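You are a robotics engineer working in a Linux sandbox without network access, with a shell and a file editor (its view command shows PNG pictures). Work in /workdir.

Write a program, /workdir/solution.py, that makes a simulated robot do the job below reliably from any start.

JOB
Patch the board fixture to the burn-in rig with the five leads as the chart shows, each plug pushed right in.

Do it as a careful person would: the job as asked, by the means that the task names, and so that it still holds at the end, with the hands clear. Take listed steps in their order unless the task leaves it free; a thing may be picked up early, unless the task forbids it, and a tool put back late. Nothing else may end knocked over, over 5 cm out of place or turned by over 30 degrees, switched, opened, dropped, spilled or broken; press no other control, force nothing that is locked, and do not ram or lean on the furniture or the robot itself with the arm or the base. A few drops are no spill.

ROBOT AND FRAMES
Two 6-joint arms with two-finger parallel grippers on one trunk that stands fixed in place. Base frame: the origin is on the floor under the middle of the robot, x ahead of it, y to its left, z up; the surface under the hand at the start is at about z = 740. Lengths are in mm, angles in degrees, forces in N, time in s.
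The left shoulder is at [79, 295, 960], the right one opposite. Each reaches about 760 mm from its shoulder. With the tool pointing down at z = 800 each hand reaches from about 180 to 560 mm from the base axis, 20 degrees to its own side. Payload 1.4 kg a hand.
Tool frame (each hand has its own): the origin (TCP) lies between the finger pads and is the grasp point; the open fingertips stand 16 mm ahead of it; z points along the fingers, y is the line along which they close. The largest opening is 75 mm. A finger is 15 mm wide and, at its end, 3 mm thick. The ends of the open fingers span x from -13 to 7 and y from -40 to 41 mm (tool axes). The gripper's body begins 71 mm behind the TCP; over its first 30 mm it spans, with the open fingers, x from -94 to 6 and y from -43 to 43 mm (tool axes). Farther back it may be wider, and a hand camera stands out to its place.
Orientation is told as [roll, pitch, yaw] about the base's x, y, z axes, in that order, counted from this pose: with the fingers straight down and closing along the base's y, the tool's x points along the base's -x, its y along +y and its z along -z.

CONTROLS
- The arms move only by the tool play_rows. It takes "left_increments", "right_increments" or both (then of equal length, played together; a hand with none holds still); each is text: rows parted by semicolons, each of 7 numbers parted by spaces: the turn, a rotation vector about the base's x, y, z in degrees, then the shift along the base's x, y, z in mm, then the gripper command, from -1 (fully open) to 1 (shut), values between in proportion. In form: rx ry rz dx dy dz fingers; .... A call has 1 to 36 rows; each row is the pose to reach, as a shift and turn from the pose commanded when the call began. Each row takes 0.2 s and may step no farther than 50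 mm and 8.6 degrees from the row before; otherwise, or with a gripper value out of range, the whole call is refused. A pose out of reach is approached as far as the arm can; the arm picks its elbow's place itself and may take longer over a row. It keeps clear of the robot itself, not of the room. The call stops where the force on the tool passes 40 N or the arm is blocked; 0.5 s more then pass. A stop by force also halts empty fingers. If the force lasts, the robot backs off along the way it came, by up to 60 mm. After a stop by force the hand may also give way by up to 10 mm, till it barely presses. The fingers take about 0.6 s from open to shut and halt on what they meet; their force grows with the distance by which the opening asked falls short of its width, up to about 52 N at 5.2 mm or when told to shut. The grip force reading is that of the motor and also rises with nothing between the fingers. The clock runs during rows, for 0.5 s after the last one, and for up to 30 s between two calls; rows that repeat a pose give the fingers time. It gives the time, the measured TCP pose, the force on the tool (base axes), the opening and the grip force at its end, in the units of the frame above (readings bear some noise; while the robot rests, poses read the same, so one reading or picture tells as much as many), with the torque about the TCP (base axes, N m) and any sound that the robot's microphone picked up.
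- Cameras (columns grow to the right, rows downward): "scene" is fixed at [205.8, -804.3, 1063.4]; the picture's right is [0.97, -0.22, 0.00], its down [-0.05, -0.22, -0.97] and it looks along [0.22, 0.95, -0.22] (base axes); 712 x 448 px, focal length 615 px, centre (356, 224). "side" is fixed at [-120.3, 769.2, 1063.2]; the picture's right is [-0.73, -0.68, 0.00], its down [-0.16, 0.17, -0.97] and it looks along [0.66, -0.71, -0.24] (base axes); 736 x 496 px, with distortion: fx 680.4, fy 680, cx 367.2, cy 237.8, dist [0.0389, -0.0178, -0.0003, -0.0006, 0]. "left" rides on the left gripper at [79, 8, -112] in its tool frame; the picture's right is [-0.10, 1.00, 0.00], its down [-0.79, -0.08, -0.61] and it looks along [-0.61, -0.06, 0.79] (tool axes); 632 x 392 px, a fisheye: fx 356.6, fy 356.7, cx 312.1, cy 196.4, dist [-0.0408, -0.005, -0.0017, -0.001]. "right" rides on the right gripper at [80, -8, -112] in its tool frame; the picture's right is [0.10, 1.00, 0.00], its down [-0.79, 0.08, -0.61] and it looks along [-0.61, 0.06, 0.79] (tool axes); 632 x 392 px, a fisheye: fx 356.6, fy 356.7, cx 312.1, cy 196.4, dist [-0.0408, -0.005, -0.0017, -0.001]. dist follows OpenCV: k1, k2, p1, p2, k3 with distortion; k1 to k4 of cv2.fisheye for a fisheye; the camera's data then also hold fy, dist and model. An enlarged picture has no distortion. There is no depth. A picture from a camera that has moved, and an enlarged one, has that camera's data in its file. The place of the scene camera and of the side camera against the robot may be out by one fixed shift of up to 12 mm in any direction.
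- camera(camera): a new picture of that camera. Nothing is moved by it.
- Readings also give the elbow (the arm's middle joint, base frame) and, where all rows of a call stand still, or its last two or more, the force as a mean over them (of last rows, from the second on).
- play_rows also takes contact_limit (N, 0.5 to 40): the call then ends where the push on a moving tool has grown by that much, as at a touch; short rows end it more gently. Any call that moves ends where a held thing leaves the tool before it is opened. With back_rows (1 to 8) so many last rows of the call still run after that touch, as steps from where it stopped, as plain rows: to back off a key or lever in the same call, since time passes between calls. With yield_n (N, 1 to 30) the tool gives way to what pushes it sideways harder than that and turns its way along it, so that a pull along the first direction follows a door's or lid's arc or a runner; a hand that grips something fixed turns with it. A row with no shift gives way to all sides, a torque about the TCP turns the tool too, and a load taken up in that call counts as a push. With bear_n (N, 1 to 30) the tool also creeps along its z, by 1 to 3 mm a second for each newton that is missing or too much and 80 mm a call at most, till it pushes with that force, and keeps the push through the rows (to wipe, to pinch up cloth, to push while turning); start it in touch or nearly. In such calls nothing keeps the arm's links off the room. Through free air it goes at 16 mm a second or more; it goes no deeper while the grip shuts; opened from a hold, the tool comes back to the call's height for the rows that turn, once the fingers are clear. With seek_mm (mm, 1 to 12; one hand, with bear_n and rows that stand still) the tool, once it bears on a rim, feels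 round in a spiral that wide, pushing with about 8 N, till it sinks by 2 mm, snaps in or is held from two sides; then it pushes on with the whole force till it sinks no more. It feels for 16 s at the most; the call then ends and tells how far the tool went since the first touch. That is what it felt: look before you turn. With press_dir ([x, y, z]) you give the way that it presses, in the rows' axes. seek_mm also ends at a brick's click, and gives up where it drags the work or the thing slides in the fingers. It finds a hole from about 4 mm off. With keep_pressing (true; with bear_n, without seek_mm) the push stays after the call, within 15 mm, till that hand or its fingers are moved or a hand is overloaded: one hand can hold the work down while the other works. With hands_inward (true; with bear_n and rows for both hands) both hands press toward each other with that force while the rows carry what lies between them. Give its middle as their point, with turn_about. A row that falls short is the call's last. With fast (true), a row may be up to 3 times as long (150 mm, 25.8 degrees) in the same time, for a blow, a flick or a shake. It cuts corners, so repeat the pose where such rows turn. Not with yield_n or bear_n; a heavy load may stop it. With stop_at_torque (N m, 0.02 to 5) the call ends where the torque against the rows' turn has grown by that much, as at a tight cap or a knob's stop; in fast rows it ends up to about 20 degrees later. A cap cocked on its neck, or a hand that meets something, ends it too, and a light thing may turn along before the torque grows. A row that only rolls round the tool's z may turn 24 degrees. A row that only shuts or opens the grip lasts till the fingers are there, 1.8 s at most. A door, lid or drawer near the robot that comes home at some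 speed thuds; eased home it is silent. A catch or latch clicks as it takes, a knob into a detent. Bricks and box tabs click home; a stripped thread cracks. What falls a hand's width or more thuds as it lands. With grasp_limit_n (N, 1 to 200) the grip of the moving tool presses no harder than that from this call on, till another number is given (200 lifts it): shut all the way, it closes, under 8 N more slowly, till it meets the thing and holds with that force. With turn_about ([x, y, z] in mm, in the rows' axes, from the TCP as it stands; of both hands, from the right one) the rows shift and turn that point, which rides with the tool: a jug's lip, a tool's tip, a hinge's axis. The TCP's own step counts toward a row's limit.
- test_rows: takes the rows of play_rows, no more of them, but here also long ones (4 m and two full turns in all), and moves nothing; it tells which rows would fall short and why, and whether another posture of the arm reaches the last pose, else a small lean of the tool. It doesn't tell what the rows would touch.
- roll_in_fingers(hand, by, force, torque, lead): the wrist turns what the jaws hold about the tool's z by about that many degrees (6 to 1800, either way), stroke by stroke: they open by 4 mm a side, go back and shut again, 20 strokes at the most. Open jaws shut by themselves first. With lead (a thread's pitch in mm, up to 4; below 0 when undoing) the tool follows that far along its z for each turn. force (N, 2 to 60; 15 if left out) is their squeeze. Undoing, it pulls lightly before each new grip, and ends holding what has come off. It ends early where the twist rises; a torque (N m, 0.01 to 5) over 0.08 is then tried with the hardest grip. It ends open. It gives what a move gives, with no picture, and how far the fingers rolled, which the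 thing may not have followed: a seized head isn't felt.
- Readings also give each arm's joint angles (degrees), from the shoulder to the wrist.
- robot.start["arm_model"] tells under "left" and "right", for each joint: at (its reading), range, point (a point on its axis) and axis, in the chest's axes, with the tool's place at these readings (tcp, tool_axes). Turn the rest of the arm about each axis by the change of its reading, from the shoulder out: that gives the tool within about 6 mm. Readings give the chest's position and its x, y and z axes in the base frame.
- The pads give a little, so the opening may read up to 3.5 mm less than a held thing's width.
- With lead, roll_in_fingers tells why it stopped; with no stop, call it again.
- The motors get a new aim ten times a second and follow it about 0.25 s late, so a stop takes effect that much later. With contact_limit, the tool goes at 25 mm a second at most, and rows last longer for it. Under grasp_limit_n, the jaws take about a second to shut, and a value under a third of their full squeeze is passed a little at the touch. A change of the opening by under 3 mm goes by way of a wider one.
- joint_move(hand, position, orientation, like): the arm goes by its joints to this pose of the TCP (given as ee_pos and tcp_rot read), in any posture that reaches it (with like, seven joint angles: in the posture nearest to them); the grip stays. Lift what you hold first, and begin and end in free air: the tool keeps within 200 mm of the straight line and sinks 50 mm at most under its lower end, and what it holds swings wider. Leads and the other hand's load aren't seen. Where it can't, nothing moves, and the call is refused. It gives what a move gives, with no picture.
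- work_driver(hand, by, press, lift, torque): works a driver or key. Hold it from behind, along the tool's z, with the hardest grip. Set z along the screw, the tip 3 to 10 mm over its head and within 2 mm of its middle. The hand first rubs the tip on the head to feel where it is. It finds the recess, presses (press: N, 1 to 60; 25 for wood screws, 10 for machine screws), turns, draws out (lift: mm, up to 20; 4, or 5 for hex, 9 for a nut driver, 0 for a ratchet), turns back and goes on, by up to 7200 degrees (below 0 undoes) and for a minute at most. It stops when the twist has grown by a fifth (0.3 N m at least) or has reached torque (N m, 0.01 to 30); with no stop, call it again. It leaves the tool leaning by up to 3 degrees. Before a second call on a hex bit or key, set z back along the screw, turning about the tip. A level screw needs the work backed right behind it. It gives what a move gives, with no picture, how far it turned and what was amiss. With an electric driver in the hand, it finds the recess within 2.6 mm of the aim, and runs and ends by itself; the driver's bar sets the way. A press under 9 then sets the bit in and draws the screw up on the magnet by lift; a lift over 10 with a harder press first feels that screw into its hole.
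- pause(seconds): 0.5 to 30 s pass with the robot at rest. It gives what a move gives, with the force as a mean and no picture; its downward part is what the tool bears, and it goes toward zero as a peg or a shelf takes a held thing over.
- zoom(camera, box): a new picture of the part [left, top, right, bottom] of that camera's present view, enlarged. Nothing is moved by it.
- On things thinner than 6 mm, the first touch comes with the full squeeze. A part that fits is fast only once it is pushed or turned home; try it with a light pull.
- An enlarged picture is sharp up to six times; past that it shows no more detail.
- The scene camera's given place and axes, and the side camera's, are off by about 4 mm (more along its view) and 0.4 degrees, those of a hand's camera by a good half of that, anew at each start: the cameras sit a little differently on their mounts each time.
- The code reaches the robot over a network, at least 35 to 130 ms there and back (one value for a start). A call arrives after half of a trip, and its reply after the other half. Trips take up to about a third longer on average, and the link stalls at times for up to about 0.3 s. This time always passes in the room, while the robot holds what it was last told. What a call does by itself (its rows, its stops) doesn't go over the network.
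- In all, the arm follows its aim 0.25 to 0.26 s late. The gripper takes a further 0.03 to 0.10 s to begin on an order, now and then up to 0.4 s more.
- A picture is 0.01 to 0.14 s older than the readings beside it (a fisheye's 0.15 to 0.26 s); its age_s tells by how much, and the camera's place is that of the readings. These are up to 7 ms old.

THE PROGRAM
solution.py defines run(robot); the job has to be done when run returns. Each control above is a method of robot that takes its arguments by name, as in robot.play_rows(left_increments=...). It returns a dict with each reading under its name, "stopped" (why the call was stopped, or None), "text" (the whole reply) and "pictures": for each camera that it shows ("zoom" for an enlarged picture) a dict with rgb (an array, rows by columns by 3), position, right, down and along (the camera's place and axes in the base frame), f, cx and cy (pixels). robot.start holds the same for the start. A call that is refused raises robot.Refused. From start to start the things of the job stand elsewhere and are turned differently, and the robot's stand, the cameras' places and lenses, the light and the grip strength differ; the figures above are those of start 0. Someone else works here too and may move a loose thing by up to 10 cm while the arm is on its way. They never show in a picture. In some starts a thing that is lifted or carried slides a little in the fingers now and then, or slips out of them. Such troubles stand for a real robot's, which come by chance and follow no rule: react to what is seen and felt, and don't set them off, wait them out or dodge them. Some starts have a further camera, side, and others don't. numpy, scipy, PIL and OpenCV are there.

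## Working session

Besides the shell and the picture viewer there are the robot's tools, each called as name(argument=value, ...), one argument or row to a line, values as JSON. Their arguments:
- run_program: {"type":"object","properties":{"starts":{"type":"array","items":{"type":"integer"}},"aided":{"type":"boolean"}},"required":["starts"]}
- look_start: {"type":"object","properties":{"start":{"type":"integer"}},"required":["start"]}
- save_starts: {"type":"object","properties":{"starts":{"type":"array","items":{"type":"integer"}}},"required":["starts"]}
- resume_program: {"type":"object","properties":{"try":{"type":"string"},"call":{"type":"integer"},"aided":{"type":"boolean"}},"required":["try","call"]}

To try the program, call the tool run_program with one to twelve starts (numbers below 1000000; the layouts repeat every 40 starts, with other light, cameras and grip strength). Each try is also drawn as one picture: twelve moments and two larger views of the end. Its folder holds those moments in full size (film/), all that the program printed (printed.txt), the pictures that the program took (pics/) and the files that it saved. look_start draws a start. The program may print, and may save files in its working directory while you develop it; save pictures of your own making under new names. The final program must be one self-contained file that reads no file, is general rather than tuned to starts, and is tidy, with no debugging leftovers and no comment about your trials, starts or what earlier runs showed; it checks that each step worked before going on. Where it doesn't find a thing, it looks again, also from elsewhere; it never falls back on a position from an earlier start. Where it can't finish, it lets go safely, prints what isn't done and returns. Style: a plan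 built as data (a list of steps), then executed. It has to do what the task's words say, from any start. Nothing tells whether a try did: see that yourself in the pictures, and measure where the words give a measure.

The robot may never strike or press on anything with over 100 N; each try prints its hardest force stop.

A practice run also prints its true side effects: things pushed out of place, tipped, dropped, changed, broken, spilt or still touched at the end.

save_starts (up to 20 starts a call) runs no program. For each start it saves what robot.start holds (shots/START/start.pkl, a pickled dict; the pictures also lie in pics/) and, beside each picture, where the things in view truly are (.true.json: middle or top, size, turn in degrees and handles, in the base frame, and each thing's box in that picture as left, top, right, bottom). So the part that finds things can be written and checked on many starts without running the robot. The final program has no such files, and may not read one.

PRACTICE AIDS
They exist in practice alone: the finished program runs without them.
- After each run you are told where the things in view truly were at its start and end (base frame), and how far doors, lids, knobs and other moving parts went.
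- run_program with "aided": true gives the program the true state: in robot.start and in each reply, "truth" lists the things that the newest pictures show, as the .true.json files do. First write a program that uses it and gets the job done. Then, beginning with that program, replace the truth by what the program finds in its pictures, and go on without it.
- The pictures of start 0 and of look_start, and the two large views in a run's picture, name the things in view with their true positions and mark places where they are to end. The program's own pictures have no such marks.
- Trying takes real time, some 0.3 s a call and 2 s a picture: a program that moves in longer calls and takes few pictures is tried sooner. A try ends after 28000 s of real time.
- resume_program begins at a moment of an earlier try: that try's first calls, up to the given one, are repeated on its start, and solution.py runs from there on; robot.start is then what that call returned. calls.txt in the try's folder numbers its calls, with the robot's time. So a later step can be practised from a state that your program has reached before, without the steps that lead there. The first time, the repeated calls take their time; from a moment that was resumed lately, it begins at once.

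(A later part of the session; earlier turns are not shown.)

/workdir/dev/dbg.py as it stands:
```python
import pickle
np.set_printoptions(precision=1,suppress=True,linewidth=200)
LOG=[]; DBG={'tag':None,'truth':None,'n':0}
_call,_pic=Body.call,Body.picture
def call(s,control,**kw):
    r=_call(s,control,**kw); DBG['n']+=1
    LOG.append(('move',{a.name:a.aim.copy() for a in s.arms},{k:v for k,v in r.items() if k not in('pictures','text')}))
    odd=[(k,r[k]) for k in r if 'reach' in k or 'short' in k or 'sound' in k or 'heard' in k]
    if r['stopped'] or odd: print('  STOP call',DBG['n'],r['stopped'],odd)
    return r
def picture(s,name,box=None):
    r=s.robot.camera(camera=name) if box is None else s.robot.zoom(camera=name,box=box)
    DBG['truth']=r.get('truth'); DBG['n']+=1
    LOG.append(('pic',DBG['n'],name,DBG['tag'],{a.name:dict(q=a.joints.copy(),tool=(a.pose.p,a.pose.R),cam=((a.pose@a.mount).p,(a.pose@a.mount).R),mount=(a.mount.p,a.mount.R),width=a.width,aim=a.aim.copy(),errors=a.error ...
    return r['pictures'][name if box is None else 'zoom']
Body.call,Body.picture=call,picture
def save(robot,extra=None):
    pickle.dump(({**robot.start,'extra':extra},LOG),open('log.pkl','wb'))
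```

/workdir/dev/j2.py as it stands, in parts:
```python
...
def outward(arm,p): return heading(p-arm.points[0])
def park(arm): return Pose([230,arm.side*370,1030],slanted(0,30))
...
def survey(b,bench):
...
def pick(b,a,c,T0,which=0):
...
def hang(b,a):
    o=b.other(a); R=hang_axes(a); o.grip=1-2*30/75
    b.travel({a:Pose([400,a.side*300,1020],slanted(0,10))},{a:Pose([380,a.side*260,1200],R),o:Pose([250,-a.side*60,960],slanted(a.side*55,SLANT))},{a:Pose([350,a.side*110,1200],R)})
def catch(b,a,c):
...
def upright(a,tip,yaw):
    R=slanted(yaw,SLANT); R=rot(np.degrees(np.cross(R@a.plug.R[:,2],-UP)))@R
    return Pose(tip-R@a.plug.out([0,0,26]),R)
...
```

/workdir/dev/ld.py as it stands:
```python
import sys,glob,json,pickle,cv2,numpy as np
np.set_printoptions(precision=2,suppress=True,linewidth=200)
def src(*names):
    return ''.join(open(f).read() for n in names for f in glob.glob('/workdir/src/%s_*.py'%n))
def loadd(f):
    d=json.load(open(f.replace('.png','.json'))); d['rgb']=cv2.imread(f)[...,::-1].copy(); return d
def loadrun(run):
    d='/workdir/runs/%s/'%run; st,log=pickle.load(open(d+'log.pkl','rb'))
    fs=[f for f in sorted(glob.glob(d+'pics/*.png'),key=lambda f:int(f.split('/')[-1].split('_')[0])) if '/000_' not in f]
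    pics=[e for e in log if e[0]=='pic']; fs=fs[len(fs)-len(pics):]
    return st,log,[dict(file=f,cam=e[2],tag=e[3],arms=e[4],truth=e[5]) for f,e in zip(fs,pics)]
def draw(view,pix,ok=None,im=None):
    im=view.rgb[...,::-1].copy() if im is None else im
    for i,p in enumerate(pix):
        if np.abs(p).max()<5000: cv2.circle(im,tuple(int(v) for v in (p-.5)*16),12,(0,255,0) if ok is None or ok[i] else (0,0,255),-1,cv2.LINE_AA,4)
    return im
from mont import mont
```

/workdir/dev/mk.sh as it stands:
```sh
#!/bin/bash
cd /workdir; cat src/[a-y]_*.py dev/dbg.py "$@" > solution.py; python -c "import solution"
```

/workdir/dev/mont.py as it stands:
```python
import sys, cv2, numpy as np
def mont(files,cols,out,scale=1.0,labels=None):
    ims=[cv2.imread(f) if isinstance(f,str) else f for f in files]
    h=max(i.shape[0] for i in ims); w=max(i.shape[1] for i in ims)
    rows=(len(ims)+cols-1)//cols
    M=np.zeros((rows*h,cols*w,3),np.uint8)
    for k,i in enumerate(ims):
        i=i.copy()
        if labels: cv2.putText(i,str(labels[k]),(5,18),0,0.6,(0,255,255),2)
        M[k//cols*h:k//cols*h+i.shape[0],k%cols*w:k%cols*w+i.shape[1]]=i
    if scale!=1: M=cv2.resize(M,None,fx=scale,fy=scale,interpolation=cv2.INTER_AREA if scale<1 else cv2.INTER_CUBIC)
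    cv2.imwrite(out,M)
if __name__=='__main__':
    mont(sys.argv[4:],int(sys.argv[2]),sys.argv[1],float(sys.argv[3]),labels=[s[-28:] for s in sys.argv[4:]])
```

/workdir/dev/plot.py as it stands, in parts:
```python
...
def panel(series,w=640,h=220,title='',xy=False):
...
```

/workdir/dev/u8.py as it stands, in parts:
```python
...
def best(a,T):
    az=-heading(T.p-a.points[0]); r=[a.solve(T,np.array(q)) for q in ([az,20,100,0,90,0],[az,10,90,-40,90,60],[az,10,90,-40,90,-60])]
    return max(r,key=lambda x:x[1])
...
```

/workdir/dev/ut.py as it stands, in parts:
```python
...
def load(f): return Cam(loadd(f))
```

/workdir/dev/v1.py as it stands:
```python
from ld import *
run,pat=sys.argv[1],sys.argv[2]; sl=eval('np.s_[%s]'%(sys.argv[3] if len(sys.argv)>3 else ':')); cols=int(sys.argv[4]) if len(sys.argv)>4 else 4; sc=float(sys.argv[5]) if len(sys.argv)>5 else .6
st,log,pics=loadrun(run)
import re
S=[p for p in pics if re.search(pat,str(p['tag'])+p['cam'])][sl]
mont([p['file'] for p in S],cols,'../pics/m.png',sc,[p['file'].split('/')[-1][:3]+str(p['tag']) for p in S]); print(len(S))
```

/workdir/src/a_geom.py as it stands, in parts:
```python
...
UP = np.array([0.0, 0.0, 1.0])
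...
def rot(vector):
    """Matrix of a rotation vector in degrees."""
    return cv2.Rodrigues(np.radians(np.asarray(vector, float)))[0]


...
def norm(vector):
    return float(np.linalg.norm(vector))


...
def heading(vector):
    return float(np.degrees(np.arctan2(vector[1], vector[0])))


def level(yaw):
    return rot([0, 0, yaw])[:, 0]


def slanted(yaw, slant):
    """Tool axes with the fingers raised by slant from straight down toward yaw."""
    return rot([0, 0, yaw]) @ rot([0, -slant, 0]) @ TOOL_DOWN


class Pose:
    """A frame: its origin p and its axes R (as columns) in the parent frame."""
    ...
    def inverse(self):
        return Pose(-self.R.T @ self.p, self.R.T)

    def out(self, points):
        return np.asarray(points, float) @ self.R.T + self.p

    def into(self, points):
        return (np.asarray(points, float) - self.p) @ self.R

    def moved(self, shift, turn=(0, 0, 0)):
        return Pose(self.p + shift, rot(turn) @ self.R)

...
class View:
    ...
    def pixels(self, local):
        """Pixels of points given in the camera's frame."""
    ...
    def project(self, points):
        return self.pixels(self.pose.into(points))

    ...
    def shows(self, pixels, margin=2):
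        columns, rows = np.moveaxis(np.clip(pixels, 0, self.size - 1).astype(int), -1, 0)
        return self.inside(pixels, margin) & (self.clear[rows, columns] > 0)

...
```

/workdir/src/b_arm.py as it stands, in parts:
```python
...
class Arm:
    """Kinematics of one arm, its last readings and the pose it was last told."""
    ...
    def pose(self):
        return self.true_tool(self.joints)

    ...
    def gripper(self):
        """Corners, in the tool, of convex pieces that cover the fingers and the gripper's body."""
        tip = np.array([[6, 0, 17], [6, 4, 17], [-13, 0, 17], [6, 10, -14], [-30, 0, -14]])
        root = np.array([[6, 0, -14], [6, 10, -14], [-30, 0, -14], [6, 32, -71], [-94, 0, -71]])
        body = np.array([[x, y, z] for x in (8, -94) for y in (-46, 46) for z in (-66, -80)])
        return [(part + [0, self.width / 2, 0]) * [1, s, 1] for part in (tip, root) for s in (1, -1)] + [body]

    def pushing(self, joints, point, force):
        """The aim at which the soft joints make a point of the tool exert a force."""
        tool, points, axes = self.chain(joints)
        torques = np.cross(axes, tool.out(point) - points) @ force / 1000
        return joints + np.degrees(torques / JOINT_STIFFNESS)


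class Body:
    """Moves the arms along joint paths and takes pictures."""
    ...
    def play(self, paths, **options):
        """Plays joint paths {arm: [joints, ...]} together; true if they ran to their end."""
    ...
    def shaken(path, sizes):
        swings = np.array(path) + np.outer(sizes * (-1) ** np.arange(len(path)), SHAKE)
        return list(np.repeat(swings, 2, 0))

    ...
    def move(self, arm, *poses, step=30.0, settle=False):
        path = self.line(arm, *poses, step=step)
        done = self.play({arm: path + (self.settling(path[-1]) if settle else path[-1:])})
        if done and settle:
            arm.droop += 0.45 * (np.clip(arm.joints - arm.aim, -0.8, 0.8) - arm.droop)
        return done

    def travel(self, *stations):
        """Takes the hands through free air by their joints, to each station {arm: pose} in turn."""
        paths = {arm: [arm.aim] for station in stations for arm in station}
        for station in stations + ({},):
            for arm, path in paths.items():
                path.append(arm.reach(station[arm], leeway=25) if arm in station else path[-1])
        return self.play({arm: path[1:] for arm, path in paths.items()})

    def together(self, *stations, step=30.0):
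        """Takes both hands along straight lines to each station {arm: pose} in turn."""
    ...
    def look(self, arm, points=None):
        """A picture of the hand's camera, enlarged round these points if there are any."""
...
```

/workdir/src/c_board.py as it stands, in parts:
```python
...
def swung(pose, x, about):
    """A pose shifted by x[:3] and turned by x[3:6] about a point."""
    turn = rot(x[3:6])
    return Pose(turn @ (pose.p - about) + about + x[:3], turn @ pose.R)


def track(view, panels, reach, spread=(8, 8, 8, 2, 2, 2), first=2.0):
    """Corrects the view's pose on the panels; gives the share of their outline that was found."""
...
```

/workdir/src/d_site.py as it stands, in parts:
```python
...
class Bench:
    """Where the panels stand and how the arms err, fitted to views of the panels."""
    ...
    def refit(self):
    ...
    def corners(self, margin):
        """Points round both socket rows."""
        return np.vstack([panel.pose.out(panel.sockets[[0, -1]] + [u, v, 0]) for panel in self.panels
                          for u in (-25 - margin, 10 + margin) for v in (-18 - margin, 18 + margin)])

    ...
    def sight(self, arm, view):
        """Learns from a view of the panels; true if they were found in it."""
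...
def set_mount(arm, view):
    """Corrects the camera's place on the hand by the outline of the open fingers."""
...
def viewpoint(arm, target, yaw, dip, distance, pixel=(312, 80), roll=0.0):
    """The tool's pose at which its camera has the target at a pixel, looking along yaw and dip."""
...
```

View /workdir/pics/m.png

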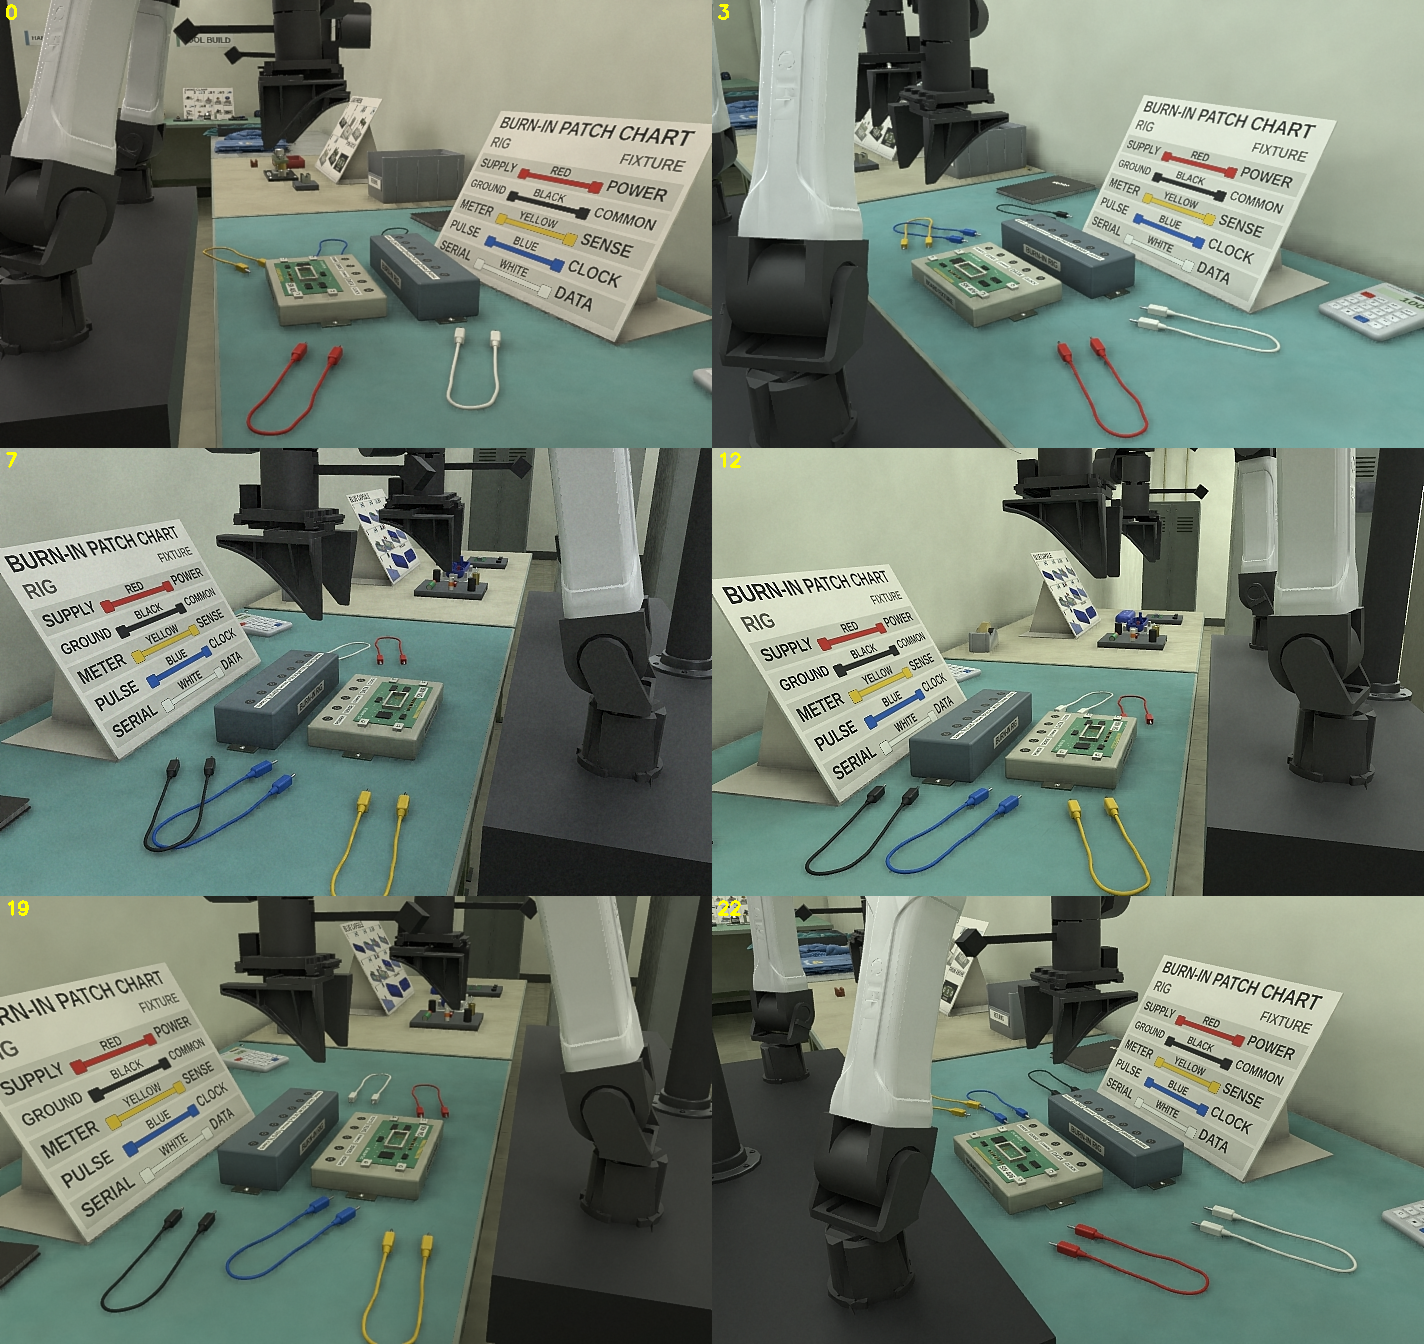

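```bash
cd /workdir; cat > dev/x5.py <<'E'
def meas(b,a,panel,k):
    S=panel.pose.out(panel.sockets[k]); H=a.pose@a.plug; side=a.pose.R[:,1]
    v=b.look(a,[H.out([0,0,-30]),S-UP*8,S+side*45,S-side*45]); own=v.pose
    for reach in (3,10):
        v.pose=own@a.slack; sh,fit=track(v,[panel],reach,(4,4,4,.5,.5,.5))
        if sh>.55: a.slack=own.inverse()@v.pose; break
    else: v.pose=own@a.slack; print('notrack')
    H=v.pose@a.mount.inverse()@a.plug; tip=H.out([0,0,26])-S; f=rot([0,0,heading(a.pose.R[:,2])])
    now=a.pose; return swung(now,np.r_[-tip,np.degrees(np.cross(H.R[:,2],-UP))],(now@a.plug).out([0,0,26])),tip@f
def drag(b,a,G,u,offs,forces,size=.9):
    tip=a.plug.out([0,0,26]); f=rot([0,0,heading(u)])
    path=[a.pushing(a.reach(G.moved(f@o),a.aim),tip,-UP*F) for o,F in zip(offs,forces)]
    return b.play({a:b.shaken(path,size)+path[-1:]*2})
def trial(b,a,panel,k,yaw,F,u0,u1):
    a.slack=Pose([0,0,0],np.eye(3)); S=panel.pose.out(panel.sockets[k]); G=upright(a,S,yaw); DBG['tag']=('insert',panel.count,k); u=level(yaw)
    b.move(a,G.moved([0,0,30]),G.moved([0,0,14]),settle=True); G,t=meas(b,a,panel,k); out=['hov',t]
    n=17; drag(b,a,G,u,np.linspace([u0,0,10],[u0,0,-2],n),np.clip(np.linspace(-2*F,F,n),0,F)); G,t=meas(b,a,panel,k); out+=['land',t]
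    dv=0
    for i in range(4):
        if t[2]<-2.2: break
        dv-=.7*t[1]; drag(b,a,G,u,np.linspace([u0,dv,-2],[u1,dv,-2],n),[F]*n); G,t=meas(b,a,panel,k); out+=['sw',t,a.force@rot([0,0,yaw])]; u0,u1=u1,u0
    print(a.name[0],k,'F',F,'IN ' if t[2]<-2.2 else 'OUT',*out)
    drag(b,a,G,u,np.linspace([t[0],t[1],0],[t[0],t[1],14],6),[0]*6); b.move(a,G.moved([0,0,35]))
def run(robot):
    b=Body(robot); bench=Bench(b); L,R=b.arms
    try:
        T0=robot.start['truth']; survey(b,bench)
        pick(b,L,'blue',T0); hang(b,L); catch(b,R,'blue')
        a,o=L,R; F=bench.fixture.pose; y0=heading(F.R[:,0]); ry,fy=y0-45,y0+20
        b.together({h:upright(h,np.array([370,h.side*85,1000]),-30*h.side) for h in b.arms})
        for i,kr in enumerate((2,3,4,5,4,3,2)):
            S=bench.rig.pose.out(bench.rig.sockets[kr]); W=F.out([-45,F.into(S)[1]-60,0])
            if i==0: b.together({a:upright(a,S+UP*165,ry),o:upright(o,W+UP*170,fy)})
            b.together({a:upright(a,S+UP*40,ry),o:upright(o,W+UP*45,fy)})
            trial(b,a,bench.rig,kr,ry,(1,2,3.5)[i%3],-2.5,7)
        b.together({a:upright(a,F.out([-30,170,120]),y0-20),o:upright(o,W+UP*45,fy)})
        for i,kf in enumerate((2,1,0,1,2,1,0)):
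            S=F.out(bench.fixture.sockets[kf]); b.together({a:upright(a,S+F.R@[-30,170,100],y0-20),o:upright(o,S+UP*40,fy)})
            trial(b,o,bench.fixture,kf,fy,(1,2,3.5)[i%3],-2.5,7)
    finally: save(robot,[(p.pose.p,p.pose.R) for p in bench.panels])
E
dev/mk.sh dev/j2.py dev/x5.py
```

```text
(no output)
```

run_program(
  starts=[19],
  aided=true,
)

```text
start 19: the program ran to its end; ended at 559 s after 193 calls; force stops 0; side effects: patch blue lead a is still touched; patch blue lead b is still touched; picture: runs/023_start19/film.png
truly, at the start (base frame, mm): red lead middle [334.0, -282.0, 743.0]; red plug middle [328.0, -178.0, 746.0], turned -24.0 degrees; red plug middle [285.0, -190.0, 746.0], turned -16.0 degrees; black lead middle [524.0, 358.0, 743.0]; black plug middle [555.0, 259.0, 746.0], turned -89.0 degrees; black plug middle [511.0, 255.0, 746.0], turned -79.0 degrees; yellow lead middle [256.0, 338.0, 743.0]; yellow plug middle [287.0, 239.0, 746.0], turned -60.0 degrees; yellow plug middle [243.0, 235.0, 746.0], turned -89.0 degrees; blue lead middle [410.0, 281.0, 743.0]; blue plug middle [391.0, 179.0, 746.0], turned -106.0 degrees; blue plug middle [350.0, 196.0, 746.0], turned -140.0 degrees; white lead middle [450.0, -326.0, 743.0]; white plug middle [467.0, -224.0, 746.0], turned -56.0 degrees; white plug middle [423.0, -226.0, 746.0], turned -52.0 degrees; patch chart middle [709.0, 120.0, 873.0], turned -93.0 degrees
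truly, at the end (base frame, mm): red lead middle [334.0, -282.0, 743.0]; red plug middle [328.0, -178.0, 746.0], turned -24.0 degrees; red plug middle [285.0, -190.0, 746.0], turned -16.0 degrees; black lead middle [524.0, 358.0, 743.0]; black plug middle [555.0, 259.0, 746.0], turned -89.0 degrees; black plug middle [511.0, 255.0, 746.0], turned -79.0 degrees; yellow lead middle [256.0, 338.0, 743.0]; yellow plug middle [287.0, 239.0, 746.0], turned -60.0 degrees; yellow plug middle [243.0, 235.0, 746.0], turned -89.0 degrees; blue lead middle [432.0, 23.0, 921.0]; blue plug middle [401.0, -62.0, 827.0], turned -159.0 degrees; blue plug middle [370.0, 112.0, 896.0], turned 159.0 degrees; white lead middle [450.0, -326.0, 743.0]; white plug middle [467.0, -224.0, 746.0], turned -56.0 degrees; white plug middle [423.0, -226.0, 746.0], turned -52.0 degrees; patch chart middle [709.0, 120.0, 873.0], turned -93.0 degrees
nosight left 30 5
nosight left 5 7
fix [403.2  29.6 771.2] 1.5035914131353982 gap [101.8   0.1  25.1]
hover [338.8 206.2 741.9] -112 0.68 0.72 ([350.0, 196.0, 746.0], 90)
hover [338.6 204.8 740.9] -112 0.76 0.80 ([350.0, 196.0, 746.0], 90)
held 10.8 [ 0.5 -0.3 16.7] a54 s-1 r0 0.69 0.75
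pred [337.9  59.6 873.2] ([357.0, 50.0, 888.0], 3)
seen [357.   60.6 885.2] [  1.7   0.5 -57.3] 0.95 0.75 truth ([357.0, 50.0, 888.0], 3) in [-37.2 -16.7 136.1] a53 s0 r10
seen [354.3  57.3 887.2] [  3.3   0.8 -57.2] 0.87 0.73 truth ([357.0, 50.0, 888.0], 3) in [-11.1  -0.9  69.7] a53 s0 r8
seen [352.9  55.3 887.5] [ -3.3   0.6 -57.2] 0.84 0.80 truth ([357.0, 50.0, 888.0], 3) in [-6.2 -0.4 39.5] a62 s-0 r7
seen [354.4  56.6 888.6] [  3.3   0.8 -57.2] 0.87 0.70 truth ([358.0, 49.0, 889.0], 2) in [-1.1 -0.3 17.1] a49 s-0 r6
held 10.8 [-1.  -0.  17.3] a47 s0 r-0 0.85 0.74
l 2 F 1 IN  hov [ 3.7 -1.5 16.2] land [-6.8 -0.9 -0.4] sw [ 1.8 -0.7 -3.7] [-2.3 -0.2  1.8]
l 3 F 2 IN  hov [-0.2 -0.  11.4] land [-4.3 -0.2 -0.4] sw [ 1.9 -0.8 -3.2] [0.4 0.4 1.3]
l 4 F 3.5 IN  hov [ 0.4  1.6 14.9] land [-4.2  0.6 -0.4] sw [ 2.2 -0.8 -5. ] [-0.8  0.2  4.3]
l 5 F 1 IN  hov [ 3.4 -0.6 14.2] land [-1.7 -0.2 -0.6] sw [ 2.3 -0.8 -3.3] [-2.4 -1.1  1.3]
l 4 F 2 IN  hov [ 2.8  1.7 15.6] land [-5.6 -0.9 -0.4] sw [ 2.2 -0.8 -3.9] [-1.8 -0.4  2. ]
l 3 F 3.5 IN  hov [ 3.5  3.6 15.3] land [-4.5 -0.5 -0.4] sw [-0.4 -0.5 -0.9] [-3.9 -0.5  6.5] sw [-0.2 -0.7 -0.7] [1.2 0.2 4.5] sw [ 2.3 -0.8 -5.1] [-2.1 -0.2  4. ]
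l 2 F 1 IN  hov [ 0.3  1.4 13.3] land [-5.9 -0.5 -0.3] sw [ 1.8 -0.7 -3.8] [-2.4 -0.5  2.1]
r 2 F 1 IN  hov [ 2.6 -0.4 10.9] land [-3.2 -1.3 -0.5] sw [ 1.2  0.2 -2.7] [-0.5 -1.4  0.5]
r 1 F 2 IN  hov [ 5.3  2.4 16.2] land [-4.2 -1.6 -0.5] sw [ 1.6  0.2 -5.1] [-1.1  1.4  3.2]
r 0 F 3.5 IN  hov [ 2.6  0.2 13.5] land [-3.6 -1.8 -0.4] sw [-1.9 -1.5 -0.6] [-5.7 -0.8 10.6] sw [ 1.2  0.1 -6.5] [ 2.9  0.7 -1.8]
r 1 F 1 IN  hov [ 3.4  1.  12. ] land [-2.1 -1.  -0.6] sw [ 1.5  0.2 -3.4] [-2.  -0.4  1.7]
r 2 F 2 IN  hov [ 2.8 -0.1 14. ] land [-2.3 -1.4 -0.8] sw [ 1.5  0.1 -3.7] [-1.7 -0.7  2.1]
r 1 F 3.5 IN  hov [ 5.5  2.7 13.5] land [-4.9 -1.7 -0.6] sw [-1.5 -1.  -1. ] [-5.  -1.3  9.2] sw [ 1.6  0.1 -4.7] [ 2.  -0.5  1.7]
r 0 F 1 IN  hov [ 1.2 -0.8 12.3] land [-2.4  1.  -0.3] sw [ 1.2  0.  -3.6] [-2.6  0.9  2.1]
```

```bash
cd /workdir/dev; python v1.py 023_start19 survey 0:6 3 0.75; python - <<'E'
from ld import *
for s in range(30):
    T={}
    for f in glob.glob('/workdir/shots/%d/pics/*.true.json'%s):
        for t in json.load(open(f))['things']:
            T[t['name'],tuple(t['centre'])]=t
    ch=[t for k,t in T.items() if 'chart' in k[0]]
    P=np.array([k[1] for k in T if 'plug' in k[0]])
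    print(s,ch[0]['centre'],ch[0]['yaw'],ch[0]['size'],P[:,0].min(),P[:,0].max(),P[:,1].min(),P[:,1].max(),sorted(set(k[0] for k in T if 'plug' not in k[0] and 'lead' not in k[0])))
E
```

```text
6Traceback (most recent call last):
  File "<stdin>", line 9, in <module>
IndexError: list index out of range
```

View /workdir/pics/m.png

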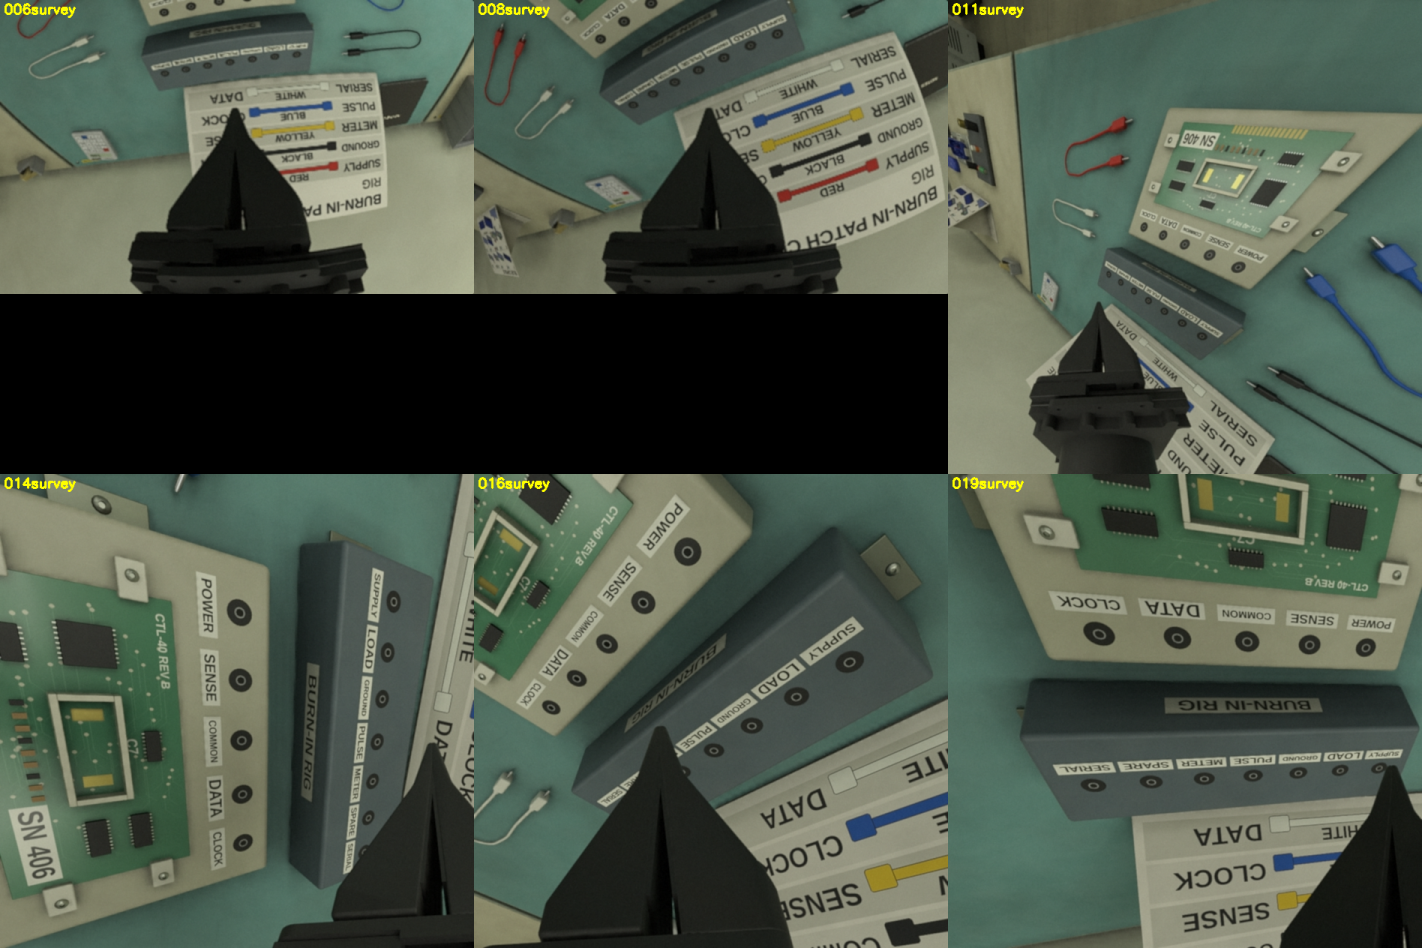

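```bash
cd /workdir/dev; python - <<'E'
from ld import *
for s in range(30):
    T={}
    for f in glob.glob('/workdir/shots/%d/pics/*.true.json'%s):
        for t in json.load(open(f))['things']:
            T[t['name'],tuple(t['centre'])]=t
    ch=[t for k,t in T.items() if 'chart' in k[0]]
    P=np.array([k[1] for k in T if 'plug' in k[0]])
    print(s,[(c['centre'],c['yaw']) for c in ch],P[:,0].min(),P[:,0].max(),P[:,1].min(),P[:,1].max(),sorted(set(k[0] for k in T if 'plug' not in k[0] and 'lead' not in k[0] and 'chart' not in k[0])))
print(ch)
E
cat u9.py; ls cal.pkl; python -c "
import pickle; d=pickle.load(open('cal.pkl','rb')); print(type(d), len(d))"
```

```text
0 [] 238.0 537.0 -152.0 317.0 []
1 [] 308.0 612.0 -334.0 155.0 []
2 [] 224.0 525.0 -287.0 176.0 []
3 [] 368.0 715.0 -182.0 323.0 []
4 [] 299.0 553.0 -134.0 368.0 []
5 [([704.0, 59.0, 873.0], -94.0)] 296.0 542.0 -212.0 275.0 []
6 [([690.0, -135.0, 873.0], -93.0)] 321.0 590.0 -275.0 258.0 []
7 [] 263.0 557.0 -259.0 248.0 []
8 [] 356.0 642.0 -236.0 278.0 []
9 [([714.0, -189.0, 873.0], -88.0)] 333.0 536.0 -367.0 158.0 []
10 [([721.0, -30.0, 873.0], -76.0)] 294.0 560.0 -230.0 297.0 []
11 [] 254.0 532.0 -167.0 314.0 []
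12 [] 261.0 556.0 -179.0 223.0 []
13 [] 281.0 599.0 -203.0 248.0 []
14 [([733.0, 84.0, 873.0], -90.0)] 316.0 667.0 -238.0 269.0 []
15 [] 335.0 587.0 -339.0 129.0 []
16 [] 295.0 575.0 -227.0 248.0 []
17 [] 302.0 586.0 -229.0 255.0 []
18 [] 326.0 587.0 -211.0 280.0 []
19 [([709.0, 120.0, 873.0], -93.0)] 243.0 555.0 -226.0 259.0 []
20 [] 231.0 560.0 -231.0 282.0 []
21 [] 321.0 601.0 -291.0 236.0 []
22 [([706.0, 29.0, 873.0], -91.0)] 301.0 581.0 -252.0 298.0 []
23 [] 366.0 603.0 -322.0 178.0 []
24 [([729.0, 15.0, 873.0], -88.0)] 284.0 587.0 -243.0 272.0 []
25 [] 313.0 619.0 -194.0 303.0 []
26 [] 303.0 615.0 -75.0 358.0 []
27 [] 244.0 597.0 -198.0 297.0 []
28 [] 330.0 631.0 -209.0 288.0 []
29 [] 310.0 609.0 -200.0 325.0 []
[]
from ld import *
exec(src('a','b'))
st=pickle.load(open('/workdir/shots/0/start.pkl','rb'))
A,B=[Arm(st,n) for n in HANDS]
print(A.wrist)
TIP=np.array([-1.5,0,16.4])+26*np.array([.819,0,.574])
def room(a,S,yaw):
    R=slanted(yaw,55); return min(a.solve(Pose(S+[0,0,h]-R@TIP,R))[1] for h in (-18,60))
for x,y,yaw in ((480,135,15),(480,135,-15),(480,-100,-15),(480,-100,15),(400,135,0),(400,0,0),(480,0,0),(440,70,0),(440,-60,0)):
    F=Pose([x,y,771],rot([0,0,yaw])); print('box',x,y,yaw,'  relyaw 0 15 25 35 45 55 65 75')
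    for name,u,v,z in (('f4',0,80,0),('f0',0,-80,0),('r6',102,108,25),('r4',102,36,25),('r2',102,-36,25),('r0',102,-108,25)):
        print('   ',name,' | '.join(a.name[0]+' '.join('%4d'%max(-99,room(a,F.out([u,v,z]),yaw-a.side*d)) for d in (0,15,25,35,45,55,65,75)) for a in (A,B)))
cal.pkl
<class 'dict'> 2
```

```bash
cd /workdir/dev; grep -h -A0 -o '{[^{}]*patch chart[^{}]*}' ../shots/19/pics/*.true.json | head -2; cat > w1.py <<'E'
from ld import *
exec(src('a','b'))
st=pickle.load(open('/workdir/shots/0/start.pkl','rb'))
A=Arm(st,'left'); A.width=0
v=A.fisheye
for part in A.gripper(): cv2.fillConvexPoly(v.clear,cv2.convexHull(v.pixels(A.mount.into(part)).astype(np.int32)),0)
v.clear=cv2.erode(v.clear,np.ones((31,31),np.uint8))
G=np.array([[x,y,746.] for x in range(180,781,20) for y in range(-40,481,20)])
W=np.where(G[:,1]>380,.4,1)*np.where(G[:,0]>680,.4,1)
C=[]
for x in range(200,561,40):
  for y in range(100,501,50):
    for z in (950,1000,1050,1100):
      for yaw in range(-90,91,30):
        for sl in (-20,-10,0,10,20):
          T=Pose([x,y,z],slanted(yaw,sl)); v.pose=T@A.mount; d=G-v.pose.p; r=np.linalg.norm(d,axis=1)
          ok=v.shows(v.project(G),25)&(r<580)&(-d[:,2]/r>.66)
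          if (ok*W).sum()>120: C.append(((x,y,z,yaw,sl),ok))
print(len(C),W.sum())
room={}
left=W.copy()
for k in range(5):
    C.sort(key=lambda c:-(c[1]*left).sum()); n=0
    for c in C:
        if c[0] not in room: room[c[0]]=A.room(Pose(c[0][:3],slanted(*c[0][3:])))
        if room[c[0]]>7:
            print(k,c[0],round(room[c[0]]),(c[1]*left).sum(),(c[1]*W).sum()); n+=1
            if n==1: best=c
            if n==4: break
    left=left*np.where(best[1],.15,1); print('left',(W*(left==W)).sum())
E
python w1.py
```

```text
{"name": "patch chart", "centre": [709.0, 120.0, 873.0], "size": [420.0, 193.0, 265.0], "yaw": -93.0, "tilt": 0, "foot_top_z": [740.0, 1005.0], "box": [80, 231, 408, 465]}
--
10533 672.0
0 (360, 150, 1000, 90, -20) 17 385.2 385.2
0 (400, 100, 1000, 90, -10) 7 385.2 385.2
0 (400, 100, 1000, 90, -20) 10 384.6 384.6
0 (400, 150, 1000, 90, -20) 15 384.6 384.6
left 286.8
1 (280, 200, 1000, 0, 0) 8 219.60000000000002 308.0
1 (240, 200, 1000, 0, 0) 8 219.6 308.0
1 (240, 150, 1000, 0, 0) 8 218.55 297.6
1 (280, 150, 1000, 0, 0) 8 215.15 297.6
left 82.80000000000001
2 (400, 250, 1000, 90, -20) 8 86.9875 351.72
2 (400, 250, 1000, 90, -10) 8 86.7525 321.48
2 (400, 200, 1000, 90, -10) 9 85.8 351.0
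2 (360, 250, 1000, 90, -20) 10 83.79249999999999 353.88
left 37.28
3 (400, 100, 950, -90, 0) 9 47.580499999999994 239.4
3 (360, 100, 1000, 90, -20) 8 45.95125 381.0
3 (360, 100, 1050, 90, -20) 8 45.263374999999996 369.6
3 (400, 100, 1000, 90, -20) 10 45.180125 384.6
left 11.280000000000001
4 (520, 400, 950, -90, -20) 7 25.2755 231.8
4 (360, 400, 1000, -90, -20) 14 24.746375 260.36
4 (320, 400, 1000, -90, -20) 14 24.726875 254.96000000000004
4 (400, 400, 1000, -90, -20) 12 24.479675 261.20000000000005
left 2.8000000000000003
```

```bash
cd /workdir; cat > dev/x6.py <<'E'
VIEWS=[(0,58,390,(450,140),-70),(10,56,310,(190,150),55),(0,58,310,(430,150),-65),(30,48,400,(312,95),0),(5,50,330,(312,100),0),(-25,50,320,(312,100),-20),(45,48,320,(200,100),0),(15,38,320,(420,100),0)]
SEARCH=[(380,150,1000,90,-20),(260,200,1000,0,0),(400,250,1000,90,-20),(380,400,1000,-90,-20),(400,100,980,-90,-10),(520,400,960,-90,-20)]
def run(robot):
    b=Body(robot); bench=Bench(b); L,R=b.arms
    try:
        b.travel({a:park(a) for a in b.arms})
        for a in b.arms: print('mount',set_mount(a,b.look(a)),end=' '); a.grip=1
        for a in b.arms:
            res=''
            for yaw,dip,dist,px,roll in VIEWS:
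                known=bench.fixture.pose is not None
                pts=bench.corners(10 if sum(s[0] is a for s in bench.sightings)>1 else 30) if known else np.array([[x,y,785.] for x in(370,610) for y in(-230,260)])
                C=pts.mean(0)
                T=viewpoint(a,C,outward(a,C)+a.side*yaw,dip,dist,(312+a.side*(px[0]-312),px[1]),a.side*roll)
                if a.room(T)<3: res+='s'; continue
                b.travel({a:T}); DBG['tag']='survey'; res+='-+'[bench.sight(a,b.look(a,pts))]
            F=bench.fixture.pose; C=F.out([290,0,85])
            for yaw,dip,dist,px in ((0,38,500,(312,80)),(-25,40,480,(312,80))):
                T=viewpoint(a,C,heading(F.R[:,0])+a.side*yaw,dip,dist,px)
                if a.room(T)<3: res+='S'; continue
                b.travel({a:T}); DBG['tag']='chart'; b.look(a); res+='c'
            for x,y,z,yaw,sl in SEARCH:
                b.travel({a:Pose([x,a.side*y,z],slanted(a.side*yaw,sl))}); DBG['tag']='search'; b.look(a)
            b.travel({a:park(a)}); print(a.name,res,end=' ')
        print('fix',bench.fixture.pose.p,'%.1f'%heading(bench.fixture.pose.R[:,0]),'gap',(bench.fixture.pose.inverse()@bench.rig.pose).p,'res',bench.refit().max().round(1))
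    finally: save(robot,[(p.pose.p,p.pose.R) for p in bench.panels])
E
dev/mk.sh dev/j2.py dev/x6.py
```

```text
(no output)
```

run_program(
  starts=[3,9,12,26],
  aided=true,
)

```text
start 3: the program ran to its end; ended at 117 s after 55 calls; force stops 0; side effects: none; picture: runs/024_start3/film.png
truly, at the start (base frame, mm): red lead middle [370.0, -271.0, 743.0]; red plug middle [424.0, -182.0, 746.0], turned -58.0 degrees; red plug middle [382.0, -168.0, 746.0], turned -51.0 degrees; black lead middle [664.0, 386.0, 743.0]; black plug middle [715.0, 296.0, 746.0], turned -76.0 degrees; black plug middle [673.0, 282.0, 746.0], turned -67.0 degrees; yellow lead middle [429.0, 406.0, 745.0]; yellow plug middle [408.0, 304.0, 746.0], turned -115.0 degrees; yellow plug middle [368.0, 323.0, 746.0], turned -115.0 degrees; blue lead middle [432.0, 387.0, 744.0]; blue plug middle [498.0, 308.0, 746.0], turned -175.0 degrees; blue plug middle [459.0, 288.0, 746.0], turned 165.0 degrees; white lead middle [585.0, -255.0, 743.0]; white plug middle [556.0, -155.0, 746.0], turned -30.0 degrees; white plug middle [517.0, -176.0, 746.0], turned -26.0 degrees
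truly, at the end (base frame, mm): red lead middle [370.0, -271.0, 743.0]; red plug middle [424.0, -182.0, 746.0], turned -58.0 degrees; red plug middle [382.0, -168.0, 746.0], turned -51.0 degrees; black lead middle [664.0, 386.0, 743.0]; black plug middle [715.0, 296.0, 746.0], turned -76.0 degrees; black plug middle [673.0, 282.0, 746.0], turned -67.0 degrees; yellow lead middle [429.0, 406.0, 745.0]; yellow plug middle [408.0, 304.0, 746.0], turned -115.0 degrees; yellow plug middle [368.0, 323.0, 746.0], turned -115.0 degrees; blue lead middle [432.0, 387.0, 744.0]; blue plug middle [498.0, 308.0, 746.0], turned -175.0 degrees; blue plug middle [459.0, 288.0, 746.0], turned 165.0 degrees; white lead middle [585.0, -255.0, 743.0]; white plug middle [556.0, -155.0, 746.0], turned -30.0 degrees; white plug middle [517.0, -176.0, 746.0], turned -26.0 degrees
mount True mount True left ++++++s+SS right -++++ss+SS fix [465.8  69.9 771.4] 0.7 gap [101.8   0.   25.1] res 3.8

start 9: the program ran to its end; ended at 138 s after 61 calls; force stops 0; side effects: none; picture: runs/024_start9/film.png
truly, at the start (base frame, mm): red lead middle [412.0, -466.0, 743.0]; red plug middle [443.0, -367.0, 746.0], turned -44.0 degrees; red plug middle [400.0, -363.0, 746.0], turned -37.0 degrees; black lead middle [527.0, 256.0, 743.0]; black plug middle [536.0, 152.0, 746.0], turned -101.0 degrees; black plug middle [493.0, 158.0, 746.0], turned -91.0 degrees; yellow lead middle [358.0, 199.0, 743.0]; yellow plug middle [377.0, 98.0, 746.0], turned -67.0 degrees; yellow plug middle [333.0, 99.0, 746.0], turned -95.0 degrees; blue lead middle [432.0, 228.0, 743.0]; blue plug middle [452.0, 126.0, 746.0], turned -84.0 degrees; blue plug middle [408.0, 127.0, 746.0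], turned -118.0 degrees; white lead middle [434.0, -340.0, 743.0]; white plug middle [416.0, -237.0, 746.0], turned -36.0 degrees; white plug middle [375.0, -254.0, 746.0], turned -32.0 degrees; patch chart middle [714.0, -189.0, 873.0], turned -88.0 degrees
truly, at the end (base frame, mm): red lead middle [412.0, -466.0, 743.0]; red plug middle [443.0, -367.0, 746.0], turned -44.0 degrees; red plug middle [400.0, -363.0, 746.0], turned -37.0 degrees; black lead middle [527.0, 256.0, 743.0]; black plug middle [536.0, 152.0, 746.0], turned -101.0 degrees; black plug middle [493.0, 158.0, 746.0], turned -91.0 degrees; yellow lead middle [358.0, 199.0, 743.0]; yellow plug middle [377.0, 98.0, 746.0], turned -67.0 degrees; yellow plug middle [333.0, 99.0, 746.0], turned -95.0 degrees; blue lead middle [432.0, 228.0, 743.0]; blue plug middle [452.0, 126.0, 746.0], turned -84.0 degrees; blue plug middle [408.0, 127.0, 746.0], turned -118.0 degrees; white lead middle [434.0, -340.0, 743.0]; white plug middle [416.0, -237.0, 746.0], turned -36.0 degrees; white plug middle [375.0, -254.0, 746.0], turned -32.0 degrees
mount True mount True left ++++++s+SS right ++++++++Sc fix [404.6 -84.4 771.2] -1.6 gap [101.8  -0.   25.1] res 3.5

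start 12: the program ran to its end; ended at 133 s after 61 calls; force stops 0; side effects: none; picture: runs/024_start12/film.png
truly, at the start (base frame, mm): red lead middle [302.0, -260.0, 743.0]; red plug middle [304.0, -156.0, 746.0], turned -28.0 degrees; red plug middle [261.0, -165.0, 746.0], turned -21.0 degrees; black lead middle [523.0, 321.0, 743.0]; black plug middle [556.0, 223.0, 746.0], turned -87.0 degrees; black plug middle [512.0, 217.0, 746.0], turned -78.0 degrees; yellow lead middle [251.0, 289.0, 743.0]; yellow plug middle [311.0, 204.0, 746.0], turned -42.0 degrees; yellow plug middle [270.0, 187.0, 746.0], turned -71.0 degrees; blue lead middle [435.0, 302.0, 743.0]; blue plug middle [430.0, 198.0, 746.0], turned -98.0 degrees; blue plug middle [388.0, 210.0, 746.0], turned -132.0 degrees; white lead middle [385.0, -274.0, 743.0]; white plug middle [426.0, -179.0, 746.0], turned -70.0 degrees; white plug middle [383.0, -170.0, 746.0], turned -66.0 degrees
truly, at the end (base frame, mm): red lead middle [302.0, -260.0, 743.0]; red plug middle [304.0, -156.0, 746.0], turned -28.0 degrees; red plug middle [261.0, -165.0, 746.0], turned -21.0 degrees; black lead middle [523.0, 321.0, 743.0]; black plug middle [556.0, 223.0, 746.0], turned -87.0 degrees; black plug middle [512.0, 217.0, 746.0], turned -78.0 degrees; yellow lead middle [251.0, 289.0, 743.0]; yellow plug middle [311.0, 204.0, 746.0], turned -42.0 degrees; yellow plug middle [270.0, 187.0, 746.0], turned -71.0 degrees; blue lead middle [435.0, 302.0, 743.0]; blue plug middle [430.0, 198.0, 746.0], turned -98.0 degrees; blue plug middle [388.0, 210.0, 746.0], turned -132.0 degrees; white lead middle [385.0, -274.0, 743.0]; white plug middle [426.0, -179.0, 746.0], turned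 -70.0 degrees; white plug middle [383.0, -170.0, 746.0], turned -66.0 degrees
mount True mount True left ++++++++Sc right ++++++s+SS fix [403.9  30.4 771.3] 1.5 gap [101.8   0.   25.1] res 3.6

start 26: the program ran to its end; ended at 124 s after 57 calls; force stops 0; side effects: none; picture: runs/024_start26/film.png
truly, at the start (base frame, mm): red lead middle [292.0, -139.0, 743.0]; red plug middle [345.0, -50.0, 746.0], turned -58.0 degrees; red plug middle [303.0, -36.0, 746.0], turned -50.0 degrees; black lead middle [576.0, 422.0, 743.0]; black plug middle [615.0, 326.0, 746.0], turned -84.0 degrees; black plug middle [572.0, 318.0, 746.0], turned -74.0 degrees; yellow lead middle [410.0, 396.0, 743.0]; yellow plug middle [379.0, 298.0, 746.0], turned -68.0 degrees; yellow plug middle [340.0, 318.0, 746.0], turned 79.0 degrees; blue lead middle [486.0, 443.0, 744.0]; blue plug middle [470.0, 340.0, 746.0], turned -41.0 degrees; blue plug middle [428.0, 358.0, 746.0], turned -110.0 degrees; white lead middle [397.0, -161.0, 743.0]; white plug middle [456.0, -75.0, 746.0], turned -81.0 degrees; white plug middle [415.0, -59.0, 746.0], turned -77.0 degrees
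truly, at the end (base frame, mm): red lead middle [292.0, -139.0, 743.0]; red plug middle [345.0, -50.0, 746.0], turned -58.0 degrees; red plug middle [303.0, -36.0, 746.0], turned -50.0 degrees; black lead middle [576.0, 422.0, 743.0]; black plug middle [615.0, 326.0, 746.0], turned -84.0 degrees; black plug middle [572.0, 318.0, 746.0], turned -74.0 degrees; yellow lead middle [410.0, 396.0, 743.0]; yellow plug middle [379.0, 298.0, 746.0], turned -68.0 degrees; yellow plug middle [340.0, 318.0, 746.0], turned 79.0 degrees; blue lead middle [486.0, 443.0, 744.0]; blue plug middle [470.0, 340.0, 746.0], turned -41.0 degrees; blue plug middle [428.0, 358.0, 746.0], turned -110.0 degrees; white lead middle [397.0, -161.0, 743.0]; white plug middle [456.0, -75.0, 746.0], turned -81.0 degrees; white plug middle [415.0, -59.0, 746.0], turned -77.0 degrees
mount True mount True left ++++++++SS right +++++ss+SS fix [448.7 105.9 771.1] -2.3 gap [101.8   0.   25.1] res 3.7
```

```bash
cd /workdir/dev; cat > w2.py <<'E'
from ld import *
exec(src('a','b','c','d'))
st=pickle.load(open('/workdir/shots/0/start.pkl','rb'))
A=Arm(st,'left'); A.width=0
v=A.fisheye
for part in A.gripper(): cv2.fillConvexPoly(v.clear,cv2.convexHull(v.pixels(A.mount.into(part)).astype(np.int32)),0)
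# board points rel. fixture
Fs=[Pose([x,y,771],rot([0,0,w])) for x,y,w in((403,30,1),(405,-84,-2),(466,70,0),(449,106,-2),(430,-60,12),(460,-90,-10),(420,130,12),(480,0,0))]
def board(off): return np.array([[208+h*.73,vv+off,h-31] for h in (30,100,190) for vv in np.linspace(-205,205,7)])
R=[]
for yaw,dip,dist,px,roll in itertools.product((-30,-15,0,15),(10,20,30,40),(380,440,500),((312,70),(312,100),(450,120),(174,120),(480,180),(144,180)),(-90,-60,-30,0,30,60,90)):
    n=0;ok=0;zs=[]
    for F in Fs:
        T=viewpoint(A,F.out([290,0,80]),heading(F.R[:,0])+yaw,dip,dist,px,roll); v.pose=T@A.mount
        vis=sum(v.shows(v.project(F.out(board(o))),3).all() for o in (-100,-50,0,50,100))
        if vis and A.room(T)>4: n+=1; ok+=vis; zs.append(min(T.p[2],v.pose.p[2]))
    if ok: R.append((ok,n,yaw,dip,dist,px,roll,round(min(zs))))
for r in sorted(R,reverse=True)[:14]: print(r)
E
time python w2.py; python v1.py 024_start12 'chart|search' 0:9 3 0.75
```

```text
(np.int64(24), 8, 15, 20, 500, (480, 180), -30, 1014)
(np.int64(24), 8, 0, 20, 500, (480, 180), -30, 1014)
(np.int64(24), 8, 0, 10, 500, (480, 180), -30, 938)
(np.int64(24), 8, -15, 30, 500, (450, 120), -30, 1079)
(np.int64(24), 8, -30, 30, 500, (450, 120), -30, 1079)
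(np.int64(24), 8, -30, 20, 500, (450, 120), -30, 1022)
(np.int64(24), 8, -30, 20, 500, (144, 180), 30, 1022)
(np.int64(24), 8, -30, 10, 500, (450, 120), 0, 938)
(np.int64(24), 8, -30, 10, 500, (450, 120), -30, 938)
(np.int64(24), 8, -30, 10, 500, (144, 180), 30, 938)
(np.int64(21), 7, 15, 30, 500, (480, 180), -30, 1071)
(np.int64(16), 8, 15, 10, 500, (480, 180), -30, 938)
(np.int64(16), 8, 0, 30, 500, (480, 180), -30, 1071)
(np.int64(16), 8, 0, 20, 440, (480, 180), -30, 994)
9
real	0m29.432s
user	0m29.392s
sys	0m0.088s
```

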